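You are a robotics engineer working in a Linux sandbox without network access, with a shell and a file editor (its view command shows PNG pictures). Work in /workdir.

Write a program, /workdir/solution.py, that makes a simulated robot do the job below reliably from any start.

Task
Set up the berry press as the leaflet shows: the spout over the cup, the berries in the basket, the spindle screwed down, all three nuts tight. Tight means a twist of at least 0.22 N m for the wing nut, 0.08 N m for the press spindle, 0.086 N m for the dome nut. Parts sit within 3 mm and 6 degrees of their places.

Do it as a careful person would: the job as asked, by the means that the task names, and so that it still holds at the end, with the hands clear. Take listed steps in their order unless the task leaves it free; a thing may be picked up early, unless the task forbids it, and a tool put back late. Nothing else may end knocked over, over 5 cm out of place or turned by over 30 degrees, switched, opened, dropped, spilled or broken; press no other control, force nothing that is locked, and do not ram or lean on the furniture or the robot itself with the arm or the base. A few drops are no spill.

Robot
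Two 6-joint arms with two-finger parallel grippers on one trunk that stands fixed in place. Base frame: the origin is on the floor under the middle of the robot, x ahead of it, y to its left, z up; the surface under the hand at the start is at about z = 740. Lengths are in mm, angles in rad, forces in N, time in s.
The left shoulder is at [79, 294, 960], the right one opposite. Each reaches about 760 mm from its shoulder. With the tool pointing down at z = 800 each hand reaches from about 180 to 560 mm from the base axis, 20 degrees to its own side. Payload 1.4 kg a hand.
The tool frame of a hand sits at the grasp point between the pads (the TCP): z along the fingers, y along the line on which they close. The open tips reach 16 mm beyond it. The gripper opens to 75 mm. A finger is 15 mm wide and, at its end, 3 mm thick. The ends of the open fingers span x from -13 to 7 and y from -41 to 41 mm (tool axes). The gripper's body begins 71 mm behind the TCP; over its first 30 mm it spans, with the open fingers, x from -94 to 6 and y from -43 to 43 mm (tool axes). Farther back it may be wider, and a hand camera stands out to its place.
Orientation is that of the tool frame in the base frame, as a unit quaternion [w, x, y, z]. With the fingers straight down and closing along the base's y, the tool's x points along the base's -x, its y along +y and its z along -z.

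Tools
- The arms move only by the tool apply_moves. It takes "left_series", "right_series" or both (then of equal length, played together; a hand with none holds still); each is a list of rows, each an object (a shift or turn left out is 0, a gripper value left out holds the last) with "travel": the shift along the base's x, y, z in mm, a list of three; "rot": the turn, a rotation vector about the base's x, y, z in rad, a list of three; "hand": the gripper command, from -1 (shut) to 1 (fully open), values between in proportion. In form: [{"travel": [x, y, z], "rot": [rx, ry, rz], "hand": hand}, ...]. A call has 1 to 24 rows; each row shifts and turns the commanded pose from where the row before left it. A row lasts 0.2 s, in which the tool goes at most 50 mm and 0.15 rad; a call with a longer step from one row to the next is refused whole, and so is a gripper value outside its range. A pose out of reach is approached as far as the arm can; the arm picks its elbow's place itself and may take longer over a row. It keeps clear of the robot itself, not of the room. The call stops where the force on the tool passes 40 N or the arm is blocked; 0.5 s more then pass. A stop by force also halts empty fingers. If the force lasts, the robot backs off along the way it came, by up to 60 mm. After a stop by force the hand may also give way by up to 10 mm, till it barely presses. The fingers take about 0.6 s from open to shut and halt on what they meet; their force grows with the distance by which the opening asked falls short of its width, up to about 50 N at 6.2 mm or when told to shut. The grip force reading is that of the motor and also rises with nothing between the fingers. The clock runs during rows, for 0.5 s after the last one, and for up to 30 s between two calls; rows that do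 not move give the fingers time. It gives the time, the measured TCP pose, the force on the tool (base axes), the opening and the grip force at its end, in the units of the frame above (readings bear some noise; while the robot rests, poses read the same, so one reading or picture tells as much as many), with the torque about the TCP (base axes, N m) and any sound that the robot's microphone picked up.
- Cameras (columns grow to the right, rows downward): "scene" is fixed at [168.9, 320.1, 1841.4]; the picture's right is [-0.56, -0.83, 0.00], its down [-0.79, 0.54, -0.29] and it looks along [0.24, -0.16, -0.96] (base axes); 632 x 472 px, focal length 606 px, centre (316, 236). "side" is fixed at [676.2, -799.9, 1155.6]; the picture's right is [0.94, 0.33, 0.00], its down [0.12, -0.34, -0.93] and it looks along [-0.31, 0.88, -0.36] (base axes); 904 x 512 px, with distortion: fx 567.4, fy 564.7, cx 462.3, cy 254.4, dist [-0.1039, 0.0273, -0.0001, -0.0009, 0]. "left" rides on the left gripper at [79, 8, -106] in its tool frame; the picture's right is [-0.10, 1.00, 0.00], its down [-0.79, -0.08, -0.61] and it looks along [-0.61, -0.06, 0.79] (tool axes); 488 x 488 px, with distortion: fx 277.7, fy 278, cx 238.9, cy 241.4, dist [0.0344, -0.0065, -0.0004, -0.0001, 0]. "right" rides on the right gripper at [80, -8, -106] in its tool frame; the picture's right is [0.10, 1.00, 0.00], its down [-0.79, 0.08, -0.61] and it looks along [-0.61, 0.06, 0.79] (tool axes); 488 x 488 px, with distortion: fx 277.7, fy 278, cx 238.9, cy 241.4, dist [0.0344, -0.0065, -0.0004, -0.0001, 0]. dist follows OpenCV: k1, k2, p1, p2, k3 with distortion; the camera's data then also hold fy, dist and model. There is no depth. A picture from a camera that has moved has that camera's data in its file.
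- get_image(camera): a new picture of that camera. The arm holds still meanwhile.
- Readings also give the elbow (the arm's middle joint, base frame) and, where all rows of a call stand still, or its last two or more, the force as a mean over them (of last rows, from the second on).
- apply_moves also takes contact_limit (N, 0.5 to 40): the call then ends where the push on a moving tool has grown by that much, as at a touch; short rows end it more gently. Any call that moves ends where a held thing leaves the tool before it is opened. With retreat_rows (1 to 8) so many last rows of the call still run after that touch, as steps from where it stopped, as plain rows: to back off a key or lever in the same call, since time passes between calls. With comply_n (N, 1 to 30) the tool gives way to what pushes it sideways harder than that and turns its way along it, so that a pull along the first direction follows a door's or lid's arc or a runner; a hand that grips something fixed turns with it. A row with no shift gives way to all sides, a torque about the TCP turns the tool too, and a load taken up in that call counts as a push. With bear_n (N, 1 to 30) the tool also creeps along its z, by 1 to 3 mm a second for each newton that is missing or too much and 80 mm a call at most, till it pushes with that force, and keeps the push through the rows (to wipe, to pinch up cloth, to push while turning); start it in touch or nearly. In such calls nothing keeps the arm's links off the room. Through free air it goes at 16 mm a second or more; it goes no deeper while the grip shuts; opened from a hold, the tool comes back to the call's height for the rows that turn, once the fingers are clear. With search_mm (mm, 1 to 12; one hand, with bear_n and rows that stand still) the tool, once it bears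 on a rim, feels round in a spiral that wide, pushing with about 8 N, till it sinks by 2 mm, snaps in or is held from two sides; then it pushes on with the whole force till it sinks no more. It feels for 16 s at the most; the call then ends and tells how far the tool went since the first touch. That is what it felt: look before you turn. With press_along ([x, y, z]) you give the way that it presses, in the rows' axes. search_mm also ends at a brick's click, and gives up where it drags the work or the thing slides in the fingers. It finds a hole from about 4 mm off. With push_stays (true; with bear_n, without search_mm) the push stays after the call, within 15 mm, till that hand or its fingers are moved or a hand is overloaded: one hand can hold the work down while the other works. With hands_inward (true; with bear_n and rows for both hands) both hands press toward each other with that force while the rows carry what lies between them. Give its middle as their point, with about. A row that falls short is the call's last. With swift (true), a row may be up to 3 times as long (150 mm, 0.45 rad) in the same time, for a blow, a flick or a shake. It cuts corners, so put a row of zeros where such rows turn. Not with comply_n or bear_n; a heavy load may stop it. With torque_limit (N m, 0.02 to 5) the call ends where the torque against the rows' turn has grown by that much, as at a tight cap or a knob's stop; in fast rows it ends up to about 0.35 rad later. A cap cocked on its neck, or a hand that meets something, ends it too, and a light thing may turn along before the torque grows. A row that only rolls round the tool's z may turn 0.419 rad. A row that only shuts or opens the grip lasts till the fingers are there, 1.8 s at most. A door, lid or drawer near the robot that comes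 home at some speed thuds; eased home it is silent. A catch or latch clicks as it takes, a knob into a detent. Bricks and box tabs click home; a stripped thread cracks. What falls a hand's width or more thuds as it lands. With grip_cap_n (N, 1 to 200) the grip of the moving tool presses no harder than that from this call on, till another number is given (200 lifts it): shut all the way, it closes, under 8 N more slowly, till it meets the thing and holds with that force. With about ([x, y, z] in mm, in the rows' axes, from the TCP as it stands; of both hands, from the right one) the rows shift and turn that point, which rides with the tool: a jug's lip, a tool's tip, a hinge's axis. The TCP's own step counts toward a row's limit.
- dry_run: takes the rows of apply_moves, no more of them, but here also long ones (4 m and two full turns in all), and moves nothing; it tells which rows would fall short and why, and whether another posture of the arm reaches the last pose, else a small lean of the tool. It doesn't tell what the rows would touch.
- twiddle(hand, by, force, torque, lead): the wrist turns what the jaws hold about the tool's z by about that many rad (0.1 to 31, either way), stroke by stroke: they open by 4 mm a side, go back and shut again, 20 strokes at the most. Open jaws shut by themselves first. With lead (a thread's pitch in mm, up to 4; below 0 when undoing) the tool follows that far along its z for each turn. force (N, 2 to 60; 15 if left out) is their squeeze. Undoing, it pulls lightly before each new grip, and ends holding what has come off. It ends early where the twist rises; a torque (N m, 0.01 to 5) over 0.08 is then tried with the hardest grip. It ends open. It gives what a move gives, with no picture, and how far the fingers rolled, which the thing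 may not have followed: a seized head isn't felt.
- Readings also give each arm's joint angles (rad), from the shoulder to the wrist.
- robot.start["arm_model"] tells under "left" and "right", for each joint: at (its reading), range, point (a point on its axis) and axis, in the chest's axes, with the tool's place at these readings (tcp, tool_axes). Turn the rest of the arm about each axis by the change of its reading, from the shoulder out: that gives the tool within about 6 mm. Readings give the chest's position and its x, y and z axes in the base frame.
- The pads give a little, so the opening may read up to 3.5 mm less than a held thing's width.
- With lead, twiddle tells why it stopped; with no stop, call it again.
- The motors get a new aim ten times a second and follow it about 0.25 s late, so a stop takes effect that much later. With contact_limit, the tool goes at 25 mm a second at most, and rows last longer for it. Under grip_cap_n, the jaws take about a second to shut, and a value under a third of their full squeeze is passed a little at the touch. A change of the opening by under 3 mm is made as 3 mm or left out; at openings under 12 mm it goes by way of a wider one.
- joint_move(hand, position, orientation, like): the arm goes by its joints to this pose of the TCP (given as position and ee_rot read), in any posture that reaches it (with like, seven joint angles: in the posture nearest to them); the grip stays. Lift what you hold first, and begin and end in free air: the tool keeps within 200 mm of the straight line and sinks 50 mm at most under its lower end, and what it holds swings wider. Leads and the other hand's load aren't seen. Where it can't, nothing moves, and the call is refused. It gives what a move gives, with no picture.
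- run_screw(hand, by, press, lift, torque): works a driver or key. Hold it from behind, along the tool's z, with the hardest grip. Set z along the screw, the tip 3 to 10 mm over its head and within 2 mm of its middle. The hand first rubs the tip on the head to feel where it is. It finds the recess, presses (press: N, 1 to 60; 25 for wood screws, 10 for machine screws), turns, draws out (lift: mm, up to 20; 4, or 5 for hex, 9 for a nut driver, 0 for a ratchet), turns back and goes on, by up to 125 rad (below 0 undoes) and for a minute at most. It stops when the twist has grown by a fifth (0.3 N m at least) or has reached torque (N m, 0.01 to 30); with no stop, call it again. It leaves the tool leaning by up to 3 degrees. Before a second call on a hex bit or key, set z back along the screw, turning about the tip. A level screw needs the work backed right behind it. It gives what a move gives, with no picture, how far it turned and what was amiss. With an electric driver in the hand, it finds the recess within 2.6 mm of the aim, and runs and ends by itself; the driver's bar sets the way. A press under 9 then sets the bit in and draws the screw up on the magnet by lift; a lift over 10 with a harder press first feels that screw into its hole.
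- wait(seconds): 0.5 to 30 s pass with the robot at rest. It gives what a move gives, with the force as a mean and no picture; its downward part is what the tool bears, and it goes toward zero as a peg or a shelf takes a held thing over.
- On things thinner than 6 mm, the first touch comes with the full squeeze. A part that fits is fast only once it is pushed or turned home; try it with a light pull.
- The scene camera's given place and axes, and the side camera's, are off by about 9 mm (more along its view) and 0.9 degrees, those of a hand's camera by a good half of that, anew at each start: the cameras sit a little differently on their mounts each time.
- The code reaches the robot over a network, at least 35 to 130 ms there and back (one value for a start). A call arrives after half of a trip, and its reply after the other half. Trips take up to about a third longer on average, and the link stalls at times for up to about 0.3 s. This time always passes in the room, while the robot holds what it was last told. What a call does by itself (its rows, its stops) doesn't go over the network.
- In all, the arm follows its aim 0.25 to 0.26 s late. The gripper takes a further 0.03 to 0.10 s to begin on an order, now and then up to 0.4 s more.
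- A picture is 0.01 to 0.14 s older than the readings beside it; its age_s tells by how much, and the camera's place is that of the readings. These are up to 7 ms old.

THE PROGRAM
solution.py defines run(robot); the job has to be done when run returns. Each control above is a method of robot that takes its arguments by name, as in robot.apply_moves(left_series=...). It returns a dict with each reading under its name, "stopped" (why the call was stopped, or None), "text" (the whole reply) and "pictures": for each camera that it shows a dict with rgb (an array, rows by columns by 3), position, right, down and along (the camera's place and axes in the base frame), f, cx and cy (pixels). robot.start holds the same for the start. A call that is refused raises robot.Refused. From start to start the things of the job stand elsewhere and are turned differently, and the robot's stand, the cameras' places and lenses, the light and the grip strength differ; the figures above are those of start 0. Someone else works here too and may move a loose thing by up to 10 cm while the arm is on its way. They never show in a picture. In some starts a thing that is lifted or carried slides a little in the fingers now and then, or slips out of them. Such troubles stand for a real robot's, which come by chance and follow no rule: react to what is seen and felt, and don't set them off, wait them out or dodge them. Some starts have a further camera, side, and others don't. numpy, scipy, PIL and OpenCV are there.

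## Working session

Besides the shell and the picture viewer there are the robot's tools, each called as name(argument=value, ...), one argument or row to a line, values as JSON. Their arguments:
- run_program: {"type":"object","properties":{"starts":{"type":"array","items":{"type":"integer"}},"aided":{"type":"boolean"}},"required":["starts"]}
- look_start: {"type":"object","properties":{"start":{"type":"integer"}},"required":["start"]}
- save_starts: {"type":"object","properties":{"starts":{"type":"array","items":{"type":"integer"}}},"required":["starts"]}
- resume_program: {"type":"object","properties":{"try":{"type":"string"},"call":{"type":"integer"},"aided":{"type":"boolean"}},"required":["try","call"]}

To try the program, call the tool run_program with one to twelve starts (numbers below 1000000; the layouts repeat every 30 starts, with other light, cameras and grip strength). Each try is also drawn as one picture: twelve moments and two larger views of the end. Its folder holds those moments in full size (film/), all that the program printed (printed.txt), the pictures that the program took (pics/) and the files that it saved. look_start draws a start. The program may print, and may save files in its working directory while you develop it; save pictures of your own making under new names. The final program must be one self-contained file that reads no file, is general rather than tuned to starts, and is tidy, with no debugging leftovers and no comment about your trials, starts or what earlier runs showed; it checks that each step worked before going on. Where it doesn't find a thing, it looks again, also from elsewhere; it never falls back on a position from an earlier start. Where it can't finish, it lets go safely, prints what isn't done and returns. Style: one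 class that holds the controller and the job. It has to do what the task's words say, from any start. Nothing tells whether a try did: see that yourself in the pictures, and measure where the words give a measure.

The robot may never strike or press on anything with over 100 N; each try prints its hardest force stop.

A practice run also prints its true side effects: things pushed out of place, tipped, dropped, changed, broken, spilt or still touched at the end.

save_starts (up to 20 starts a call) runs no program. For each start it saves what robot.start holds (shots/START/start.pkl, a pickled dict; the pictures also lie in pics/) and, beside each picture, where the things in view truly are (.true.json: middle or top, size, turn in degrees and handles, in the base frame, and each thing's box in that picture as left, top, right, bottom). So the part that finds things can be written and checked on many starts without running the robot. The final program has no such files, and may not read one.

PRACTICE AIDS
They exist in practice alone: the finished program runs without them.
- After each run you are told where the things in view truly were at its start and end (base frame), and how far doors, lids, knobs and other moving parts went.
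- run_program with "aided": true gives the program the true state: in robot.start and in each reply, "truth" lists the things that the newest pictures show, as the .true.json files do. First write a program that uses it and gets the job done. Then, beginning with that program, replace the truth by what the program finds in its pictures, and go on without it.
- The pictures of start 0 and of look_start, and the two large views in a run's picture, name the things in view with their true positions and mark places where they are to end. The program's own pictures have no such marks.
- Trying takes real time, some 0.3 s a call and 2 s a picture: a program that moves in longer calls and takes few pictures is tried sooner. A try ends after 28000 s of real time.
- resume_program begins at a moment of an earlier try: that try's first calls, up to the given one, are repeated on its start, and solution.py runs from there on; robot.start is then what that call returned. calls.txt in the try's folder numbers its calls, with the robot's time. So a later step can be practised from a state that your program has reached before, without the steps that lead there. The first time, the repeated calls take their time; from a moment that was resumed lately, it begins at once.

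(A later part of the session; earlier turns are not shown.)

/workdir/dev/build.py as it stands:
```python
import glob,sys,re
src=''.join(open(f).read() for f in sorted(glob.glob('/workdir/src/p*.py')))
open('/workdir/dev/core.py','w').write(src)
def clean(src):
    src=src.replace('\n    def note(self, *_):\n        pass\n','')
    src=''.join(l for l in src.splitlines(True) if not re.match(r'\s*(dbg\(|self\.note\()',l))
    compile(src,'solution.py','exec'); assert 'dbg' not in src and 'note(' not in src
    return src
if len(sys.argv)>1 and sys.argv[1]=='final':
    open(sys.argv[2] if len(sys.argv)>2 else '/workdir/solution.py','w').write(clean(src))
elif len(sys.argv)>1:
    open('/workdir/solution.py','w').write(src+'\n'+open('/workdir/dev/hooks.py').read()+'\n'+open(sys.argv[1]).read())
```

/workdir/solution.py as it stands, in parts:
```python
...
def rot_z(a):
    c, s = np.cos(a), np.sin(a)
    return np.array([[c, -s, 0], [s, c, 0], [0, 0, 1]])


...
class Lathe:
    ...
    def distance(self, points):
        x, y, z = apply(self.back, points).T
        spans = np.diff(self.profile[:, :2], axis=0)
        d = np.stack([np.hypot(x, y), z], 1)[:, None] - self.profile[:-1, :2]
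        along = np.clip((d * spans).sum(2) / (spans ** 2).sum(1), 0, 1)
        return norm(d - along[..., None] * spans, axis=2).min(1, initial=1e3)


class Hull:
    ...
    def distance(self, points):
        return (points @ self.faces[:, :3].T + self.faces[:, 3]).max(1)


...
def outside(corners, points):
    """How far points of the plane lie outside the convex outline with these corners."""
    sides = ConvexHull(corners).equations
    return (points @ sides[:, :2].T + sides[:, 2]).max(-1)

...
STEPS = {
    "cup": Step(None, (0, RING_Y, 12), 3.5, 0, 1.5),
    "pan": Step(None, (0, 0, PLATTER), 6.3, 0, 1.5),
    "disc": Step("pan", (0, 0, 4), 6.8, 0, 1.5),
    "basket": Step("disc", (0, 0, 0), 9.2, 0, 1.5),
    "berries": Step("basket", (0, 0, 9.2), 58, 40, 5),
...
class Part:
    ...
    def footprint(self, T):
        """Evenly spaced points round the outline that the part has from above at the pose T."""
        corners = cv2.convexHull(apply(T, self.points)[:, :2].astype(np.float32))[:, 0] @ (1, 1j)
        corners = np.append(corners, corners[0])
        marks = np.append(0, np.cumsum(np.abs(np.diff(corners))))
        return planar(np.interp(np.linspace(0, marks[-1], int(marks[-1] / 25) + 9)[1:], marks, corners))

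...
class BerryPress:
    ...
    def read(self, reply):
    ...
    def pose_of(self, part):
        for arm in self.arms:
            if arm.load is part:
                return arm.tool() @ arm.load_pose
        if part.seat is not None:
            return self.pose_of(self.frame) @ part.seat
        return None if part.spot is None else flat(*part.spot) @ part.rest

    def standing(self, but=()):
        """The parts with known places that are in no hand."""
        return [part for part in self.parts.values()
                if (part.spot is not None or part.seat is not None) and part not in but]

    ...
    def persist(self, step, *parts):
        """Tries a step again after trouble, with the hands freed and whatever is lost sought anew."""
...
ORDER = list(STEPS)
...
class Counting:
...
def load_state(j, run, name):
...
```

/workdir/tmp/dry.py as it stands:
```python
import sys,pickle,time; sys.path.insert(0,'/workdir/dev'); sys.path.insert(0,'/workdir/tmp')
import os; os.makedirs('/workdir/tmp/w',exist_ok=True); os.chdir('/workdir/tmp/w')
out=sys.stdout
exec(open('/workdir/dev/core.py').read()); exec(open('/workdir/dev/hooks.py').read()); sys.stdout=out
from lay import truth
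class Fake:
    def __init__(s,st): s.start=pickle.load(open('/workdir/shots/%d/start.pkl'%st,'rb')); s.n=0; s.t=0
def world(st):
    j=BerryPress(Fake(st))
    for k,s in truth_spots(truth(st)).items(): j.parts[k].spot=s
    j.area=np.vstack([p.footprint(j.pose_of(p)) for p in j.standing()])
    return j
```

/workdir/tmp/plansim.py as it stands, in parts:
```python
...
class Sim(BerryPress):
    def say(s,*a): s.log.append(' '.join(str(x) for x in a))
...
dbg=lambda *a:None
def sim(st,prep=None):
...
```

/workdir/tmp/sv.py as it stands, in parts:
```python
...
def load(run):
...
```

```bash
cd /workdir && cat > dev/t_v.py <<'EOF'

def run(robot):
    st = int(os.getcwd().split('start')[-1]); robot = Counting(robot)
    globals()['find_table'] = lambda v: (0, 0, 0)
    robot.start['pictures'] = pickle.load(open('/workdir/shots/%d/start.pkl' % (st % 30), 'rb'))['pictures']
    j = BerryPress(robot); load_state(j, '057_start%d' % st, 'wing 2_done'); j.read(robot.start)
    try:
        for name in ORDER[ORDER.index('wing 2') + 1:]:
            j.persist(j.mount, j.parts[name]); dbg('DONE', name, j)
        j.persist(j.withdraw)
    except Exception:
        print('CRASH', traceback.format_exc())
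    print('END t', robot.t)
EOF
cp solution.py tmp/solution_057.py; python3 dev/build.py dev/t_v.py
cat > tmp/t114.py <<'EOF'
exec(open('/workdir/tmp/plansim.py').read().split("if __name__")[0])
seed=int(sys.argv[1])
for st in eval(sys.argv[2]):
    rng=np.random.default_rng(seed*100+st)
    def prep(j):
        for p in j.standing(): p.spot=p.spot+rng.normal(0,1,3)*(2.5,2.5,0.02)
        for name in rng.choice(list(STEPS),3,replace=False):
            p=j.parts[name]; old=p.spot
            for _ in range(100):
                p.spot=old+np.r_[rng.uniform(50,100)*rot_z(rng.uniform(0,7))[:2,0],rng.normal(0,.4)]
                rim=p.footprint(j.pose_of(p))
                if rim[:,0].min()>178 and outside(j.area,rim).max()<0 and min(a.distance(p.spot) for a in j.arms)<590 and all(outside(o.footprint(j.pose_of(o)),np.vstack([rim,rim.mean(0)])).min()>15 for o in j.standing([p])): break
            else: p.spot=old
            j.say('[%s %d %d]'%(name,*p.spot[:2]))
    sim(st,prep)
EOF
(OMP_NUM_THREADS=1 python3 tmp/t114.py 1 "range(30)" > tmp/t114_1.txt 2>&1 &)
```

```text
(no output)
```

resume_program(
  try="057_start185",
  call=495,
)

```text
start 185: the program ran to its end; ended at 1357 s after 192 calls; force stops 0; side effects: none; picture: runs/058_start185/film.png
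truly, at the start (base frame, mm): berry press frame middle [396.0, 73.0, 830.0], turned 22.0 degrees; enamel juice cup middle [252.0, 350.0, 757.0], turned -45.0 degrees; spouted juice pan middle [386.0, 298.0, 750.0], turned -99.0 degrees; grooved drain disc middle [209.0, 75.0, 745.0], turned -50.0 degrees; perforated press basket middle [449.0, 420.0, 774.0], turned 164.0 degrees; muslin berry parcel middle [398.0, 511.0, 761.0], turned -61.0 degrees; pressing plate middle [218.0, -265.0, 756.0], turned -132.0 degrees; press yoke middle [642.0, -202.0, 750.0], turned 20.0 degrees; cross handle middle [284.0, -158.0, 745.0], turned 113.0 degrees; wing nut middle [616.0, -68.0, 750.0], turned 72.0 degrees; wing nut middle [301.0, -400.0, 750.0], turned 69.0 degrees; press spindle middle [208.0, -16.0, 751.0], turned 133.0 degrees; dome nut middle [381.0, -276.0, 750.0], turned 105.0 degrees; spindle holder middle [395.0, -110.0, 753.0], turned -90.0 degrees
truly, at the end (base frame, mm): berry press frame middle [397.0, 115.0, 830.0], turned 29.0 degrees; enamel juice cup middle [427.0, 63.0, 769.0], turned -170.0 degrees; spouted juice pan middle [390.0, 131.0, 802.0], turned 31.0 degrees; grooved drain disc middle [382.0, 145.0, 801.0], turned -138.0 degrees; perforated press basket middle [383.0, 145.0, 830.0], turned 84.0 degrees; muslin berry parcel middle [380.0, 148.0, 827.0], turned -108.0 degrees; pressing plate middle [382.0, 145.0, 864.0], turned -147.0 degrees; press yoke middle [382.0, 145.0, 902.0], turned 29.0 degrees; cross handle middle [382.0, 144.0, 943.0], turned -152.0 degrees; wing nut middle [310.0, 106.0, 918.0], turned 54.0 degrees; wing nut middle [451.0, 183.0, 918.0], turned -23.0 degrees; press spindle middle [382.0, 145.0, 918.0],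 turned -91.0 degrees; dome nut middle [382.0, 145.0, 958.0], turned 156.0 degrees
```

```bash
cd /workdir; grep -n "PLAN\|Trouble\|CHECK\|!!" runs/058_start185/out.txt | cut -c1-160; cut -c1-420 tmp/t114_1.txt; pgrep -fa t114
```

```text
4:PLAN spindle right [ 290.  -293.   746.5] lean -10 -10 [-0.03  0.49  2.16  0.65  1.67 -0.42] 0
13:PLAN spindle right last lean -36 46 [ 0.9   0.57  1.33  0.47  1.32 -0.31] 1011.9
16:PLAN spindle right last lean -25 57 [ 0.88  0.46  1.62  0.1   1.25 -0.27] 1015.1
59:   !! call 570 apply_moves stopped: stopped in row 15 (left hand): the torque grew by the amount asked; the commanded pose is now the measured one
69:CHECKPOINT spindle_done call 578 t 1152.1
71:PLAN handle left last lean 15 15 [0.45 0.26 1.62 1.02 1.61 0.18] 1152.1
95:CHECKPOINT handle_done call 596 t 1187.9
97:PLAN dome right last lean 35 35 [ 0.92  0.74  0.9   0.91  1.38 -0.35] 1187.9
148:   !! call 670 apply_moves stopped: stopped in row 10 (left hand): the torque grew by the amount asked; the commanded pose is now the measured one
160:CHECKPOINT dome_done call 680 t 1346.2
0 24s [berries 375 415] [basket 499 448] [plate 302 197] cup:l-0 @-0 pan:l-0 @-0 disc:l15 @15 basket:l15 @15 berries:l15 @15 plate:l15 @15 PULL140 yoke:r15 > yoke:l15 @15 wing 1:l15 @15 Sl220 wing 2:r48 @48 Sl210 spindle:r15 > spindle:l-36 @46 Sl220 handle:l15 @15 dome:r52 @52 Sl210
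1 22s [pan 259 462] [basket 248 703] [berries 216 586] cup:l15 @15 pan:l-12 @-12 disc:l15 @15 basket:l15 @15 berries:l15 @15 plate:l15 @15 PULL140 yoke:l35 @35 wing 1:l57L > wing 1:l15 @15 Sl220 wing 2:l15 @15 Sl220 spindle:l42 > spindle:l-36 @46 Sl220 handle:l25 @25 dome:l48 @48 Sl220
2 24s [wing 1 407 -168] [spindle 308 -123] [basket 498 567] cup:r-25 (tight 5) @-25 pan:l15 @15 disc:l35 @35 basket:l15 @15 berries:l15 @15 plate:r25 @25 yoke:r35 @35 wing 1:l35 @35 Sl230 wing 2:r35 @35 Sl210 spindle:r0 > spindle:r-25 @57 Sl220 handle:r35 @35 dome:l25 @25 Sl230
3 23s [yoke 603 -145] [pan 559 346] [wing 1 631 -275] cup:l15 @15 pan:l35 @35 disc:l15 @15 basket:l15 @15 berries:l15 @15 plate:r15 @15 PULL40 yoke:l52 @52 wing 1:r35 @35 Sl220 wing 2:l35 @35 Sl230 spindle:r48L > spindle:r-36 @46 Sl220 handle:l42 @42 dome:r25 @25 Sl210
4 29s [pan 538 356] [basket 424 201] [plate 374 -9] cup:l15 @15 pan:l35 @35 disc:l25 @25 basket:l25 @25 berries:l25 @25 plate:l25 @25 PULL140 PULL140 yoke:r53L > yoke:l15 @15 wing 1:l15 @15 Sl220 wing 2:l15 @15 Sl220 spindle:l52 @-30 Sl220 handle:r15 > handle:l15 @15 dome:l25 @25 Sl210
5 28s [basket 370 430] [dome 441 -270] [plate 289 -246] cup:l-0 @-0 pan:l15 @15 PULL80 disc:l-12 (tight 0) @-12 basket:l15 @15 berries:l15 @15 plate:l35 @35 PULL100 yoke:r35 @35 wing 1:r48 @48 Sl220 wing 2:r42 @42 Sl230 spindle:l-25 (tight -1) @57 Sl220 handle:l15 @15 dome:r35 @35 Sl220
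6 28s [spindle 416 -61] [basket 342 304] [disc 587 533] cup:l42 @42 pan:l25 @25 disc:l25 @25 basket:l25 @25 berries:l25 @25 plate:l25 @25 PULL140 PULL80 yoke:r25L > yoke:l15 @15 wing 1:r35 @35 Sl220 wing 2:l35 @35 Sl230 spindle:r15 > spindle:r-25 @57 Sl220 handle:r48 @48 dome:l15 @15 Sl220
7 32s [cup 297 379] [spindle 716 -60] [basket 551 497] cup:l15 @15 pan:l15 @15 disc:l15 @15 basket:l25 @25 berries:l15 @15 plate:l15 @15 PULL80 yoke:r35 @35 wing 1:l25L > wing 1:r15 @15 Sl230 wing 2:l52 @52 Sl220 spindle:r59L > spindle:r-36 @46 Sl210 handle:r35 @35 dome:r35 @35 Sl230
8 22s [berries 594 458] [cup 432 501] [plate 401 -183] cup:l25 @25 pan:l15 @15 disc:l15 @15 basket:l35 @35 berries:l25 @25 plate:r25 @25 PULL140 yoke:r52 @52 wing 1:r25 @25 Sl210 wing 2:r52 @52 Sl210 spindle:l53L > spindle:l-36 @46 Sl230 handle:r42 @42 dome:l42 @42 Sl160
9 30s [berries 571 516] [pan 533 286] [basket 433 489] cup:l15 @15 pan:l25 @25 disc:l15 @15 basket:l15 @15 berries:l25 @25 plate:r57L > plate:l15 @15 PULL140 PULL40 yoke:r25 > yoke:l15 @15 wing 1:l15 @15 Sl220 wing 2:r35 @35 Sl220 spindle:l52 @-30 Sl220 handle:r42 @42 dome:l25 @25 Sl220
10 68s [wing 2 355 -293] [basket 390 460] [dome 328 -106] yoke:r15 > handle:r15 > PULL140 PULL140 PULL40 cup:l-0 > cup:r15 @15 pan:l15 > pan:r25 @25 disc:r25 @25 basket:l-0 > basket:r25 @25 berries:l-0 > berries:r15 @15 plate:r15 @15 yoke:r15 @15 wing 1:r15 @15 Sr230 wing 2:r25 @25 Sr230 spindle:l15 > spindle:r-25 @57 Sr220 handle:r15 @15 dome:r15 @15 Sr230
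11 31s [berries 348 325] [basket 597 328] [cup 402 129] cup:l15 @15 pan:l48 (tight 8) @48 disc:r25 @25 basket:l35 @35 berries:l42 @42 plate:r35 @35 PULL140 PULL140 PULL40 yoke:r48L > yoke:l25 @25 wing 1:l15 @15 Sl220 wing 2:r42 @42 Sl220 spindle:l-36 @46 Sl220 handle:l48 @48 dome:r48 @48 Sl220
12 30s [handle 430 -218] [disc 379 42] [berries 501 417] cup:l15 @15 pan:l35 @35 disc:l35 @35 basket:l35 @35 berries:l35 @35 plate:r48 @48 PULL140 PULL140 PULL140 yoke:r52 > yoke:l25 @25 wing 1:l15 @15 Sl220 wing 2:r15 > wing 2:l15 @15 Sl230 spindle:l15 > spindle:l-36 @46 Sl220 handle:l48 @48 dome:r15 > dome:l15 @15 Sl210
13 47s [berries 389 496] [disc 393 116] [wing 2 332 42] pan:l15 > disc:l15 > PULL140 PULL60 cup:l15 @15 pan:l-12 @-12 disc:l15 @15 basket:l15 @15 berries:l15 @15 plate:r35 @35 yoke:r42 @42 wing 1:r25 @25 Sl230 wing 2:l15 @15 Sl220 spindle:r-25 @57 Sl210 handle:r52 @52 dome:l25 @25 Sl220
14 25s [handle 626 -140] [berries 453 464] [cup 509 616] cup:l25 @25 pan:l35 @35 disc:l25 @25 basket:l42 @42 berries:l25 @25 plate:l25 @25 PULL140 PULL120 yoke:r48 > yoke:l15 @15 wing 1:l52 @52 Sl220 wing 2:l25 @25 Sl220 spindle:r30 > spindle:l-36 @46 Sl220 handle:r35 > handle:l15 @15 dome:l35 @35 Sl220
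15 25s [pan 541 282] [berries 627 453] [spindle 440 -264] cup:l15 @15 pan:l25 @25 disc:l25 @25 basket:l15 @15 berries:l35 @35 plate:r15 @15 PULL120 yoke:r59L > yoke:l15 @15 wing 1:l42 @42 Sl230 wing 2:l15 @15 Sl220 spindle:r15 > spindle:r-25 @57 Sl220 handle:r35 @35 dome:r35 @35 Sl220
16 26s [wing 1 533 -142] [wing 2 356 -72] [disc 361 323] cup:l15 @15 pan:l15 @15 disc:l15 @15 basket:l25 @25 berries:l25 @25 plate:r25 @25 PULL140 PULL60 yoke:r35 > yoke:l25 @25 wing 1:r25 @25 Sl230 wing 2:l15 @15 Sl220 spindle:r-36 @46 Sl220 handle:r35 @35 dome:r35 @35 Sl220
17 27s [cup 352 457] [basket 507 255] [dome 349 -383] cup:l35 @35 pan:r25 @25 disc:l15 @15 basket:l25 @25 berries:l25 @25 plate:r25 @25 PULL140 PULL80 yoke:r52 > yoke:l15 @15 wing 1:r48 @48 Sl220 wing 2:r35 @35 Sl230 spindle:r-36 @46 Sl220 handle:r42 @42 dome:r35 @35 Sl220
18 27s [plate 332 -2] [cup 320 233] [spindle 626 145] cup:l15 @15 pan:l15 @15 disc:l15 @15 basket:l25 @25 berries:l15 @15 plate:l15 @15 PULL140 PULL40 yoke:r25 @25 wing 1:l25 @25 Sl220 wing 2:r35 @35 Sl230 spindle:l40L > spindle:l-36 @46 Sl210 handle:r25 @25 dome:r25 @25 Sl230
19 18s [pan 394 292] [berries 266 337] [plate 332 -145] cup:l25 @25 pan:l-0 @-0 disc:l15 @15 basket:l15 @15 berries:l-0 @-0 plate:l15 @15 yoke:r48 @48 wing 1:r25 @25 Sl220 wing 2:l15 @15 Sl230 spindle:r-36 @46 Sl220 handle:r35 @35 dome:r35 @35 Sl220
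20 30s [yoke 643 -264] [pan 369 210] [basket 351 450] cup:l15 @15 pan:l25 @25 disc:l15 @15 basket:l15 @15 berries:l25 @25 plate:r25 @25 PULL140 PULL80 yoke:r40L > yoke:l15 @15 wing 1:l-12 @-12 Sl220 wing 2:l15 @15 Sl230 spindle:l48 > spindle:r-25 @57 Sl220 handle:r52 @52 dome:r52 @52 Sl210
21 30s [spindle 598 66] [handle 576 -195] [cup 326 378] cup:l15 @15 pan:l35 @35 disc:l15 @15 basket:l15 @15 berries:l25 @25 plate:l35 @35 PULL140 yoke:l15 @15 wing 1:r48L > wing 1:l15 @15 Sl220 wing 2:r15 > wing 2:l15 @15 Sl220 spindle:l52 @-30 Sl220 handle:r15 > handle:l15 @15 dome:l52 @52 Sl220
22 39s [pan 488 131] [wing 2 489 -230] [plate 531 -478] cup:r25 @25 pan:r42 @42 dome:r15 > PULL140 PULL140 PULL100 PULL80 disc:l25 @25 basket:l25 @25 berries:l25 @25 plate:r15 @15 yoke:r52 > yoke:r15 @15 wing 1:r15 @15 Sr230 wing 2:r15 @15 Sr230 spindle:r-25 @57 Sr210 handle:r15 @15 dome:r15 @15 Sr230
23 26s [spindle 569 -21] [disc 443 306] [wing 1 545 -344] cup:l15 @15 pan:l25 @25 disc:l15 @15 basket:l15 @15 berries:l15 @15 plate:l15 @15 PULL140 PULL60 yoke:r25 > yoke:l15 @15 wing 1:r42 @42 Sl230 wing 2:r52 @52 Sl220 spindle:r42 > spindle:l-36 @46 Sl220 handle:r52 @52 dome:l15 @15 Sl220
24 33s [wing 2 479 -262] [disc 392 233] [pan 638 356] cup:l15 @15 pan:l35 @35 disc:l25 @25 basket:l42 @42 berries:l35 @35 plate:l25 @25 PULL100 PULL140 PULL40 yoke:r40L > yoke:l15 @15 wing 1:l15 @15 Sl230 wing 2:r15 > wing 2:l15 @15 Sl220 spindle:r15 > spindle:l-25 @57 Sl220 handle:l35 @35 dome:r15 > dome:l15 @15 Sl210
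25 32s [handle 318 77] [plate 323 -204] [disc 296 546] cup:l35 @35 pan:l15 @15 disc:l25 @25 basket:l25 @25 berries:l35 @35 plate:l35 @35 PULL60 PULL140 PULL60 yoke:l52 @52 wing 1:l15 @15 Sl230 wing 2:l-12 @-12 Sl220 spindle:l-10L > spindle:l-36 @46 Sl220 handle:l15 @15 dome:l15 @15 Sl200
26 24s [pan 524 487] [plate 370 -73] [wing 1 372 -137] cup:l25 @25 pan:l25 @25 disc:l15 @15 basket:l15 @15 berries:l15 @15 plate:l15 @15 PULL140 yoke:l15 @15 wing 1:l25 @25 Sl210 wing 2:r15 > wing 2:l15 @15 Sl230 spindle:r42 > spindle:l-36 @46 Sl210 handle:r25 > handle:l15 @15 dome:l15 @15 Sl230
27 34s [dome 435 -66] [plate 408 -254] [berries 318 411] cup:l15 @15 pan:l-0 @-0 disc:l15 @15 basket:l15 @15 berries:l15 @15 plate:r25 @25 PULL80 yoke:r42 @42 (tight 2) wing 1:l-10L > wing 1:l15 @15 Sl220 wing 2:l-25 @-25 Sl230 spindle:r0 > spindle:r-25 @57 Sl220 handle:l25 @25 dome:l25 @25 Sl210
28 28s [handle 599 -383] [dome 275 -411] [wing 1 581 56] cup:l-12 @-12 pan:l15 @15 disc:l15 @15 basket:l15 @15 berries:l15 @15 plate:r25 @25 PULL80 yoke:r25 @25 wing 1:l25L > wing 1:l15 @15 Sl230 wing 2:r15 @15 Sr230 spindle:r15 > spindle:r-36 @46 Sl160 handle:r25 @25 dome:r25 @25 Sl150
29 33s [spindle 725 105] [yoke 622 -346] [wing 1 400 -13] cup:l25 @25 pan:l15 > pan:l42 @42 disc:l42 @42 basket:l42 @42 berries:l48 @48 plate:r42 @42 PULL140 PULL140 PULL140 yoke:r25L > yoke:l25 @25 wing 1:l15 @15 Sl220 wing 2:r35 @35 Sl220 spindle:l57L > spindle:l-25 @57 Sl230 handle:l52 @52 dome:r52 @52 Sl170
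```

```bash
cd /workdir && cp -r src tmp/src_ctx18b && python3 dev/build.py final tmp/final.py && wc tmp/final.py && python3 tmp/names.py unused; grep -n -i "print(\|start[0-9 ]\|trial\|debug\|TODO\|open(\|pickle\|truth" tmp/final.py | grep -v "grip.open\|each.open" | cut -c1-170; awk 'length>140' tmp/final.py | wc -l; cat src/p1_geometry.py
```

```text
  2412  17108 130678 tmp/final.py
undefined set()
self attrs set()
unused {'persistent_load', '_', 'true_of', 'persistent_id', '__getattr__', '__init__'}
472:    def footprint(self, T):
606:        fits = [self.fit(solids, start, mean, covariance, others, (5, 4, 3, 2, 1.5, 1, 1)) for _, start in found[:6]]
614:        fits = [self.fit(solids, start, start, covariance, others)[::2] for _, start in found[:3]]
700:            start = found[0][1]
1196:        if start is None:
1203:            start = found[0][1] if found else mean
1260:            score, start = max(view.spout_turns(part, T, 0.35, others), key=lambda item: item[0], default=(0, T))
1321:        start = arm.tool()
1322:        hang = 16 if arm.load is None else max(16, *(start[2, 3] - apply(start @ arm.load_pose, arm.load.cloud)[:, 2]))
1453:        taken = [other.footprint(self.pose_of(other)) for other in self.standing([part])] + list(keep_out)
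1456:            rim = part.footprint(pose(rot_z(yaw)) @ part.rest)
1584:        start = max(found, key=lambda item: item[0] - 0.2 * norm(offset(item[1], guess)[3:]))[1]
1934:            start = min(low + 0.15 + (yaw - low - 0.15) % PI, high) if part.kind == "wing" else high
1937:                self.visit_press(arm, shifted(turned(T @ grasp, T[:3, 3], start * UP), 25 * UP), thread.open)
1943:            error = self.regrip(arm, part, turned(hold, centre, start * UP)) * UP
1947:            z = max(part.seat[2, 3] - (start - angle) / (2 * PI) * thread.pitch, seat[2, 3])
1999:        outlines = [part.footprint(self.pose_of(part)) for part in loose]
2058:        start = self.post_hold(arm, post)
2089:                rim = self.frame.footprint(pose()) * 1.3 @ (1, 1j)
2162:                    start = flat(*spot, (T @ inv(part.rest))[2, 3]) @ part.rest
2267:        self.area = np.vstack([corners[:, :2], *[part.footprint(self.pose_of(part)) for part in self.standing() if part.trust > SURE]])
2328:                print("Trouble:", trouble)
2385:                print("Trouble:", trouble)
2402:            print("The press is set up.")
2404:            print("Not done: %s (%s)." % (", ".join(to_do), trouble))
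2408:            print("The hands could not be withdrawn.")
0
"""Sets up the berry press as its leaflet shows.

Every part is found by fitting its known edges to the pictures. The same fits calibrate the
hand cameras and the arms' joint readings, and steer each part onto its seat. The frame is
drawn within reach first, and parts that no hand can take straight to it are handed on by
way of the table. Lengths are in mm, angles in rad; poses are 4 x 4 matrices.
"""
from collections import namedtuple
from copy import copy
from functools import partial
from itertools import product

import cv2
import numpy as np
from numpy.linalg import inv, norm
from scipy.spatial import ConvexHull

PI = np.pi
DEG = PI / 180
UP = np.array([0.0, 0.0, 1.0])
DOWN = np.diag([-1.0, 1.0, -1.0])
TABLE = 740.0
TABLE_HALF = np.array([320.0, 600.0])
STAND = np.array([169.0, 438.0, 854.0])
WOOD = (0.235, -0.41)


# ---------------------------------------------------------------- poses

def rot_x(a):
    c, s = np.cos(a), np.sin(a)
    return np.array([[1, 0, 0], [0, c, -s], [0, s, c]])


def rot_y(a):
    c, s = np.cos(a), np.sin(a)
    return np.array([[c, 0, s], [0, 1, 0], [-s, 0, c]])


def rot_z(a):
    c, s = np.cos(a), np.sin(a)
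    return np.array([[c, -s, 0], [s, c, 0], [0, 0, 1]])


def rot_exp(vector):
    return cv2.Rodrigues(np.array(vector, float))[0]


def rot_log(R):
    v = np.array([R[2, 1] - R[1, 2], R[0, 2] - R[2, 0], R[1, 0] - R[0, 1]]) / 2
    s, c = norm(v), (np.trace(R) - 1) / 2
    if s < 1e-6:
        return v if c > 0 else cv2.Rodrigues(np.ascontiguousarray(R))[0].ravel()
    return v * np.arctan2(s, c) / s


def rot_nearest(M):
    u, _, v = np.linalg.svd(M)
    return u @ v


def pose(R=None, p=(0, 0, 0)):
    T = np.eye(4)
    if R is not None:
        T[:3, :3] = R
    T[:3, 3] = p
    return T


def flat(x, y, yaw=0.0, z=TABLE):
    """The pose of something that stands upright."""
    return pose(rot_z(yaw), (x, y, z))


def apply(T, points):
    return np.asarray(points, float) @ T[:3, :3].T + T[:3, 3]


def shifted(T, d):
    T = T.copy()
    T[..., :3, 3] += d
    return T


def nudged(T, x):
    """T shifted by x[:3] and turned by x[3:] about its own origin, along the outer axes."""
    return pose(rot_exp(x[3:]) @ T[:3, :3], T[:3, 3] + x[:3])


def offset(T, T0):
    """The x for which nudged(T0, x) is T."""
    return np.concatenate([T[:3, 3] - T0[:3, 3], rot_log(T[:3, :3] @ T0[:3, :3].T)])


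def turned(T, centre, vector):
    R = rot_exp(vector)
    return pose(R @ T[:3, :3], centre + R @ (T[:3, 3] - centre))


def unit(v):
    return v / max(norm(v), 1e-9)


def wrap(a, period=2 * PI):
    return (a + period / 2) % period - period / 2


def yaw_of(T):
    return np.arctan2(T[1, 0], T[0, 0])


def lean_of(T):
    return np.arccos(np.clip(T[2, 2], -1, 1))


def aim(heading, tilt=0.0, roll=0.0):
    """A tool that points down, leans its tips toward the heading and rolls about itself."""
    return rot_z(heading) @ rot_y(-tilt) @ rot_z(roll) @ DOWN


# ---------------------------------------------------------------- solids with visible edges

class Lathe:
    """A solid of revolution. Its profile is a list of (r, z, weight of the circle there).

    A circle with a negative weight is no edge, but shows where it is part of the outline.
    """

    def __init__(self, profile, T=None, outline=1.0, step=2.0):
        self.profile = np.array(profile, float)
        self.T = pose() if T is None else T
        self.back = inv(self.T)
        self.outline, self.step = outline, step
        self.circles, self.bends = [np.zeros((0, 7))], []
        for i, (r, z, weight) in enumerate(self.profile):
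            n = int(np.clip(2 * PI * r / step, 16, 90))
            c, s = np.cos(np.arange(n) * 2 * PI / n), np.sin(np.arange(n) * 2 * PI / n)
            circle = np.stack([r * c, r * s, z + 0 * c, -s, c, 0 * c, abs(weight) + 0 * c], 1)
            if weight > 0:
                self.circles.append(circle)
            elif weight < 0:
                faces = [np.stack([dz * c, dz * s, 0 * c - dr], 1) for dr, dz, _ in np.diff(self.profile[i - 1:i + 2], axis=0)]
                self.bends.append((circle, faces))

    def edges(self, eye):
        """Rows of point, tangent and weight along the circles and the outline."""
        e = apply(self.back, eye)
        rows = self.circles + [circle[((e - circle[:, :3]) * faces).sum(2).prod(0) < 0] for circle, faces in self.bends]
        for (r0, z0, _), (r1, z1, _) in zip(self.profile, self.profile[1:]):
            if z1 - z0 > 0.9 and self.outline:
                c = (r0 + (r1 - r0) * (e[2] - z0) / (z1 - z0)) / (np.hypot(e[0], e[1]) + 1e-9)
                for side in (1, -1) if abs(c) < 1 else ():
                    u = rot_z(np.arctan2(e[1], e[0]) + side * np.arccos(c))[:, 0]
                    rows.append(line(u * r0 + z0 * UP, u * r1 + z1 * UP, self.outline, self.step))
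        rows = np.vstack(rows)
        return np.hstack([apply(self.T, rows[:, :3]), rows[:, 3:6] @ self.T[:3, :3].T, rows[:, 6:]])

    def hides(self, points, eye):
        points = apply(self.back, points)
        rays = apply(self.back, eye) - points
        length = norm(rays, axis=1)
        (x, y, z), (dx, dy, dz) = points.T, rays.T / length
        hit = np.zeros(len(points), bool)
        with np.errstate(all="ignore"):
            for (r0, z0, _), (r1, z1, _) in zip(self.profile, self.profile[1:]):
                if z0 == z1:
                    t = (z0 - z) / dz
                    r = np.hypot(x + t * dx, y + t * dy)
                    hit |= (t > 0.3) & (t < length) & ((r - r0) * (r - r1) <= 0)
                    continue
                k = (r1 - r0) / (z1 - z0)
                r, dr = r0 + k * (z - z0), k * dz
                a, b = dx * dx + dy * dy - dr * dr, x * dx + y * dy - r * dr
                root = np.sqrt(b * b - a * (x * x + y * y - r * r))
                for t in ((-b - root) / a, (-b + root) / a):
                    h = z + t * dz
                    hit |= (t > 0.3) & (t < length) & ((h - z0) * (h - z1) <= 0)
        return hit

    def distance(self, points):
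        x, y, z = apply(self.back, points).T
        spans = np.diff(self.profile[:, :2], axis=0)
        d = np.stack([np.hypot(x, y), z], 1)[:, None] - self.profile[:-1, :2]
        along = np.clip((d * spans).sum(2) / (spans ** 2).sum(1), 0, 1)
        return norm(d - along[..., None] * spans, axis=2).min(1, initial=1e3)


class Hull:
    """A convex solid, with the rows of its visible edges."""

    def __init__(self, corners, lines=()):
        self.faces = np.unique(ConvexHull(np.array(corners, float)).equations.round(7), axis=0)
        self.rows = np.vstack([np.zeros((0, 7)), *lines])

    def edges(self, eye):
        return self.rows

    def hides(self, points, eye):
        rays = eye - points
        length = norm(rays, axis=1)
        slope = rays / length[:, None] @ self.faces[:, :3].T + 1e-12
        t = (-0.02 - points @ self.faces[:, :3].T - self.faces[:, 3]) / slope
        leave = np.minimum(np.where(slope > 0, t, 1e9).min(1), length)
        return leave - np.maximum(np.where(slope < 0, t, 0).max(1), 0) > 0.2

    def distance(self, points):
        return (points @ self.faces[:, :3].T + self.faces[:, 3]).max(1)


def line(a, b, weight, step, trim=0.0):
    u, length = unit(b - a), norm(b - a) - 2 * trim
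    n = int(length / step + 1.4)
    points = a + (trim + (np.arange(n)[:, None] + 0.5) * length / n) * u
    return np.hstack([points, np.tile([*u, weight], (n, 1))])


def prism(polygon, z0, z1, weights, T=None, step=2.0, trim=0.0):
    """weights: of the lower, the upper and the upright edges."""
    low, high = (apply(pose() if T is None else T, [(x, y, z) for x, y in polygon]) for z in (z0, z1))
    pairs = (zip(low, np.roll(low, 1, 0)), zip(high, np.roll(high, 1, 0)), zip(low, high))
    lines = [line(a, b, w, step, trim) for w, group in zip(weights, pairs) if w for a, b in group]
    return Hull(np.vstack([low, high]), lines)


def box(x0, x1, y0, y1):
    return [(x0, y0), (x1, y0), (x1, y1), (x0, y1)]


def hidden(solids, points, eye):
    hit = np.zeros(len(points), bool)
    for solid in solids:
        hit |= solid.hides(points, eye)
    return hit


def planar(numbers):
    """Complex numbers as points of the plane."""
    return np.stack([numbers.real, numbers.imag], -1)


def outside(corners, points):
    """How far points of the plane lie outside the convex outline with these corners."""
    sides = ConvexHull(corners).equations
    return (points @ sides[:, :2].T + sides[:, 2]).max(-1)
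```

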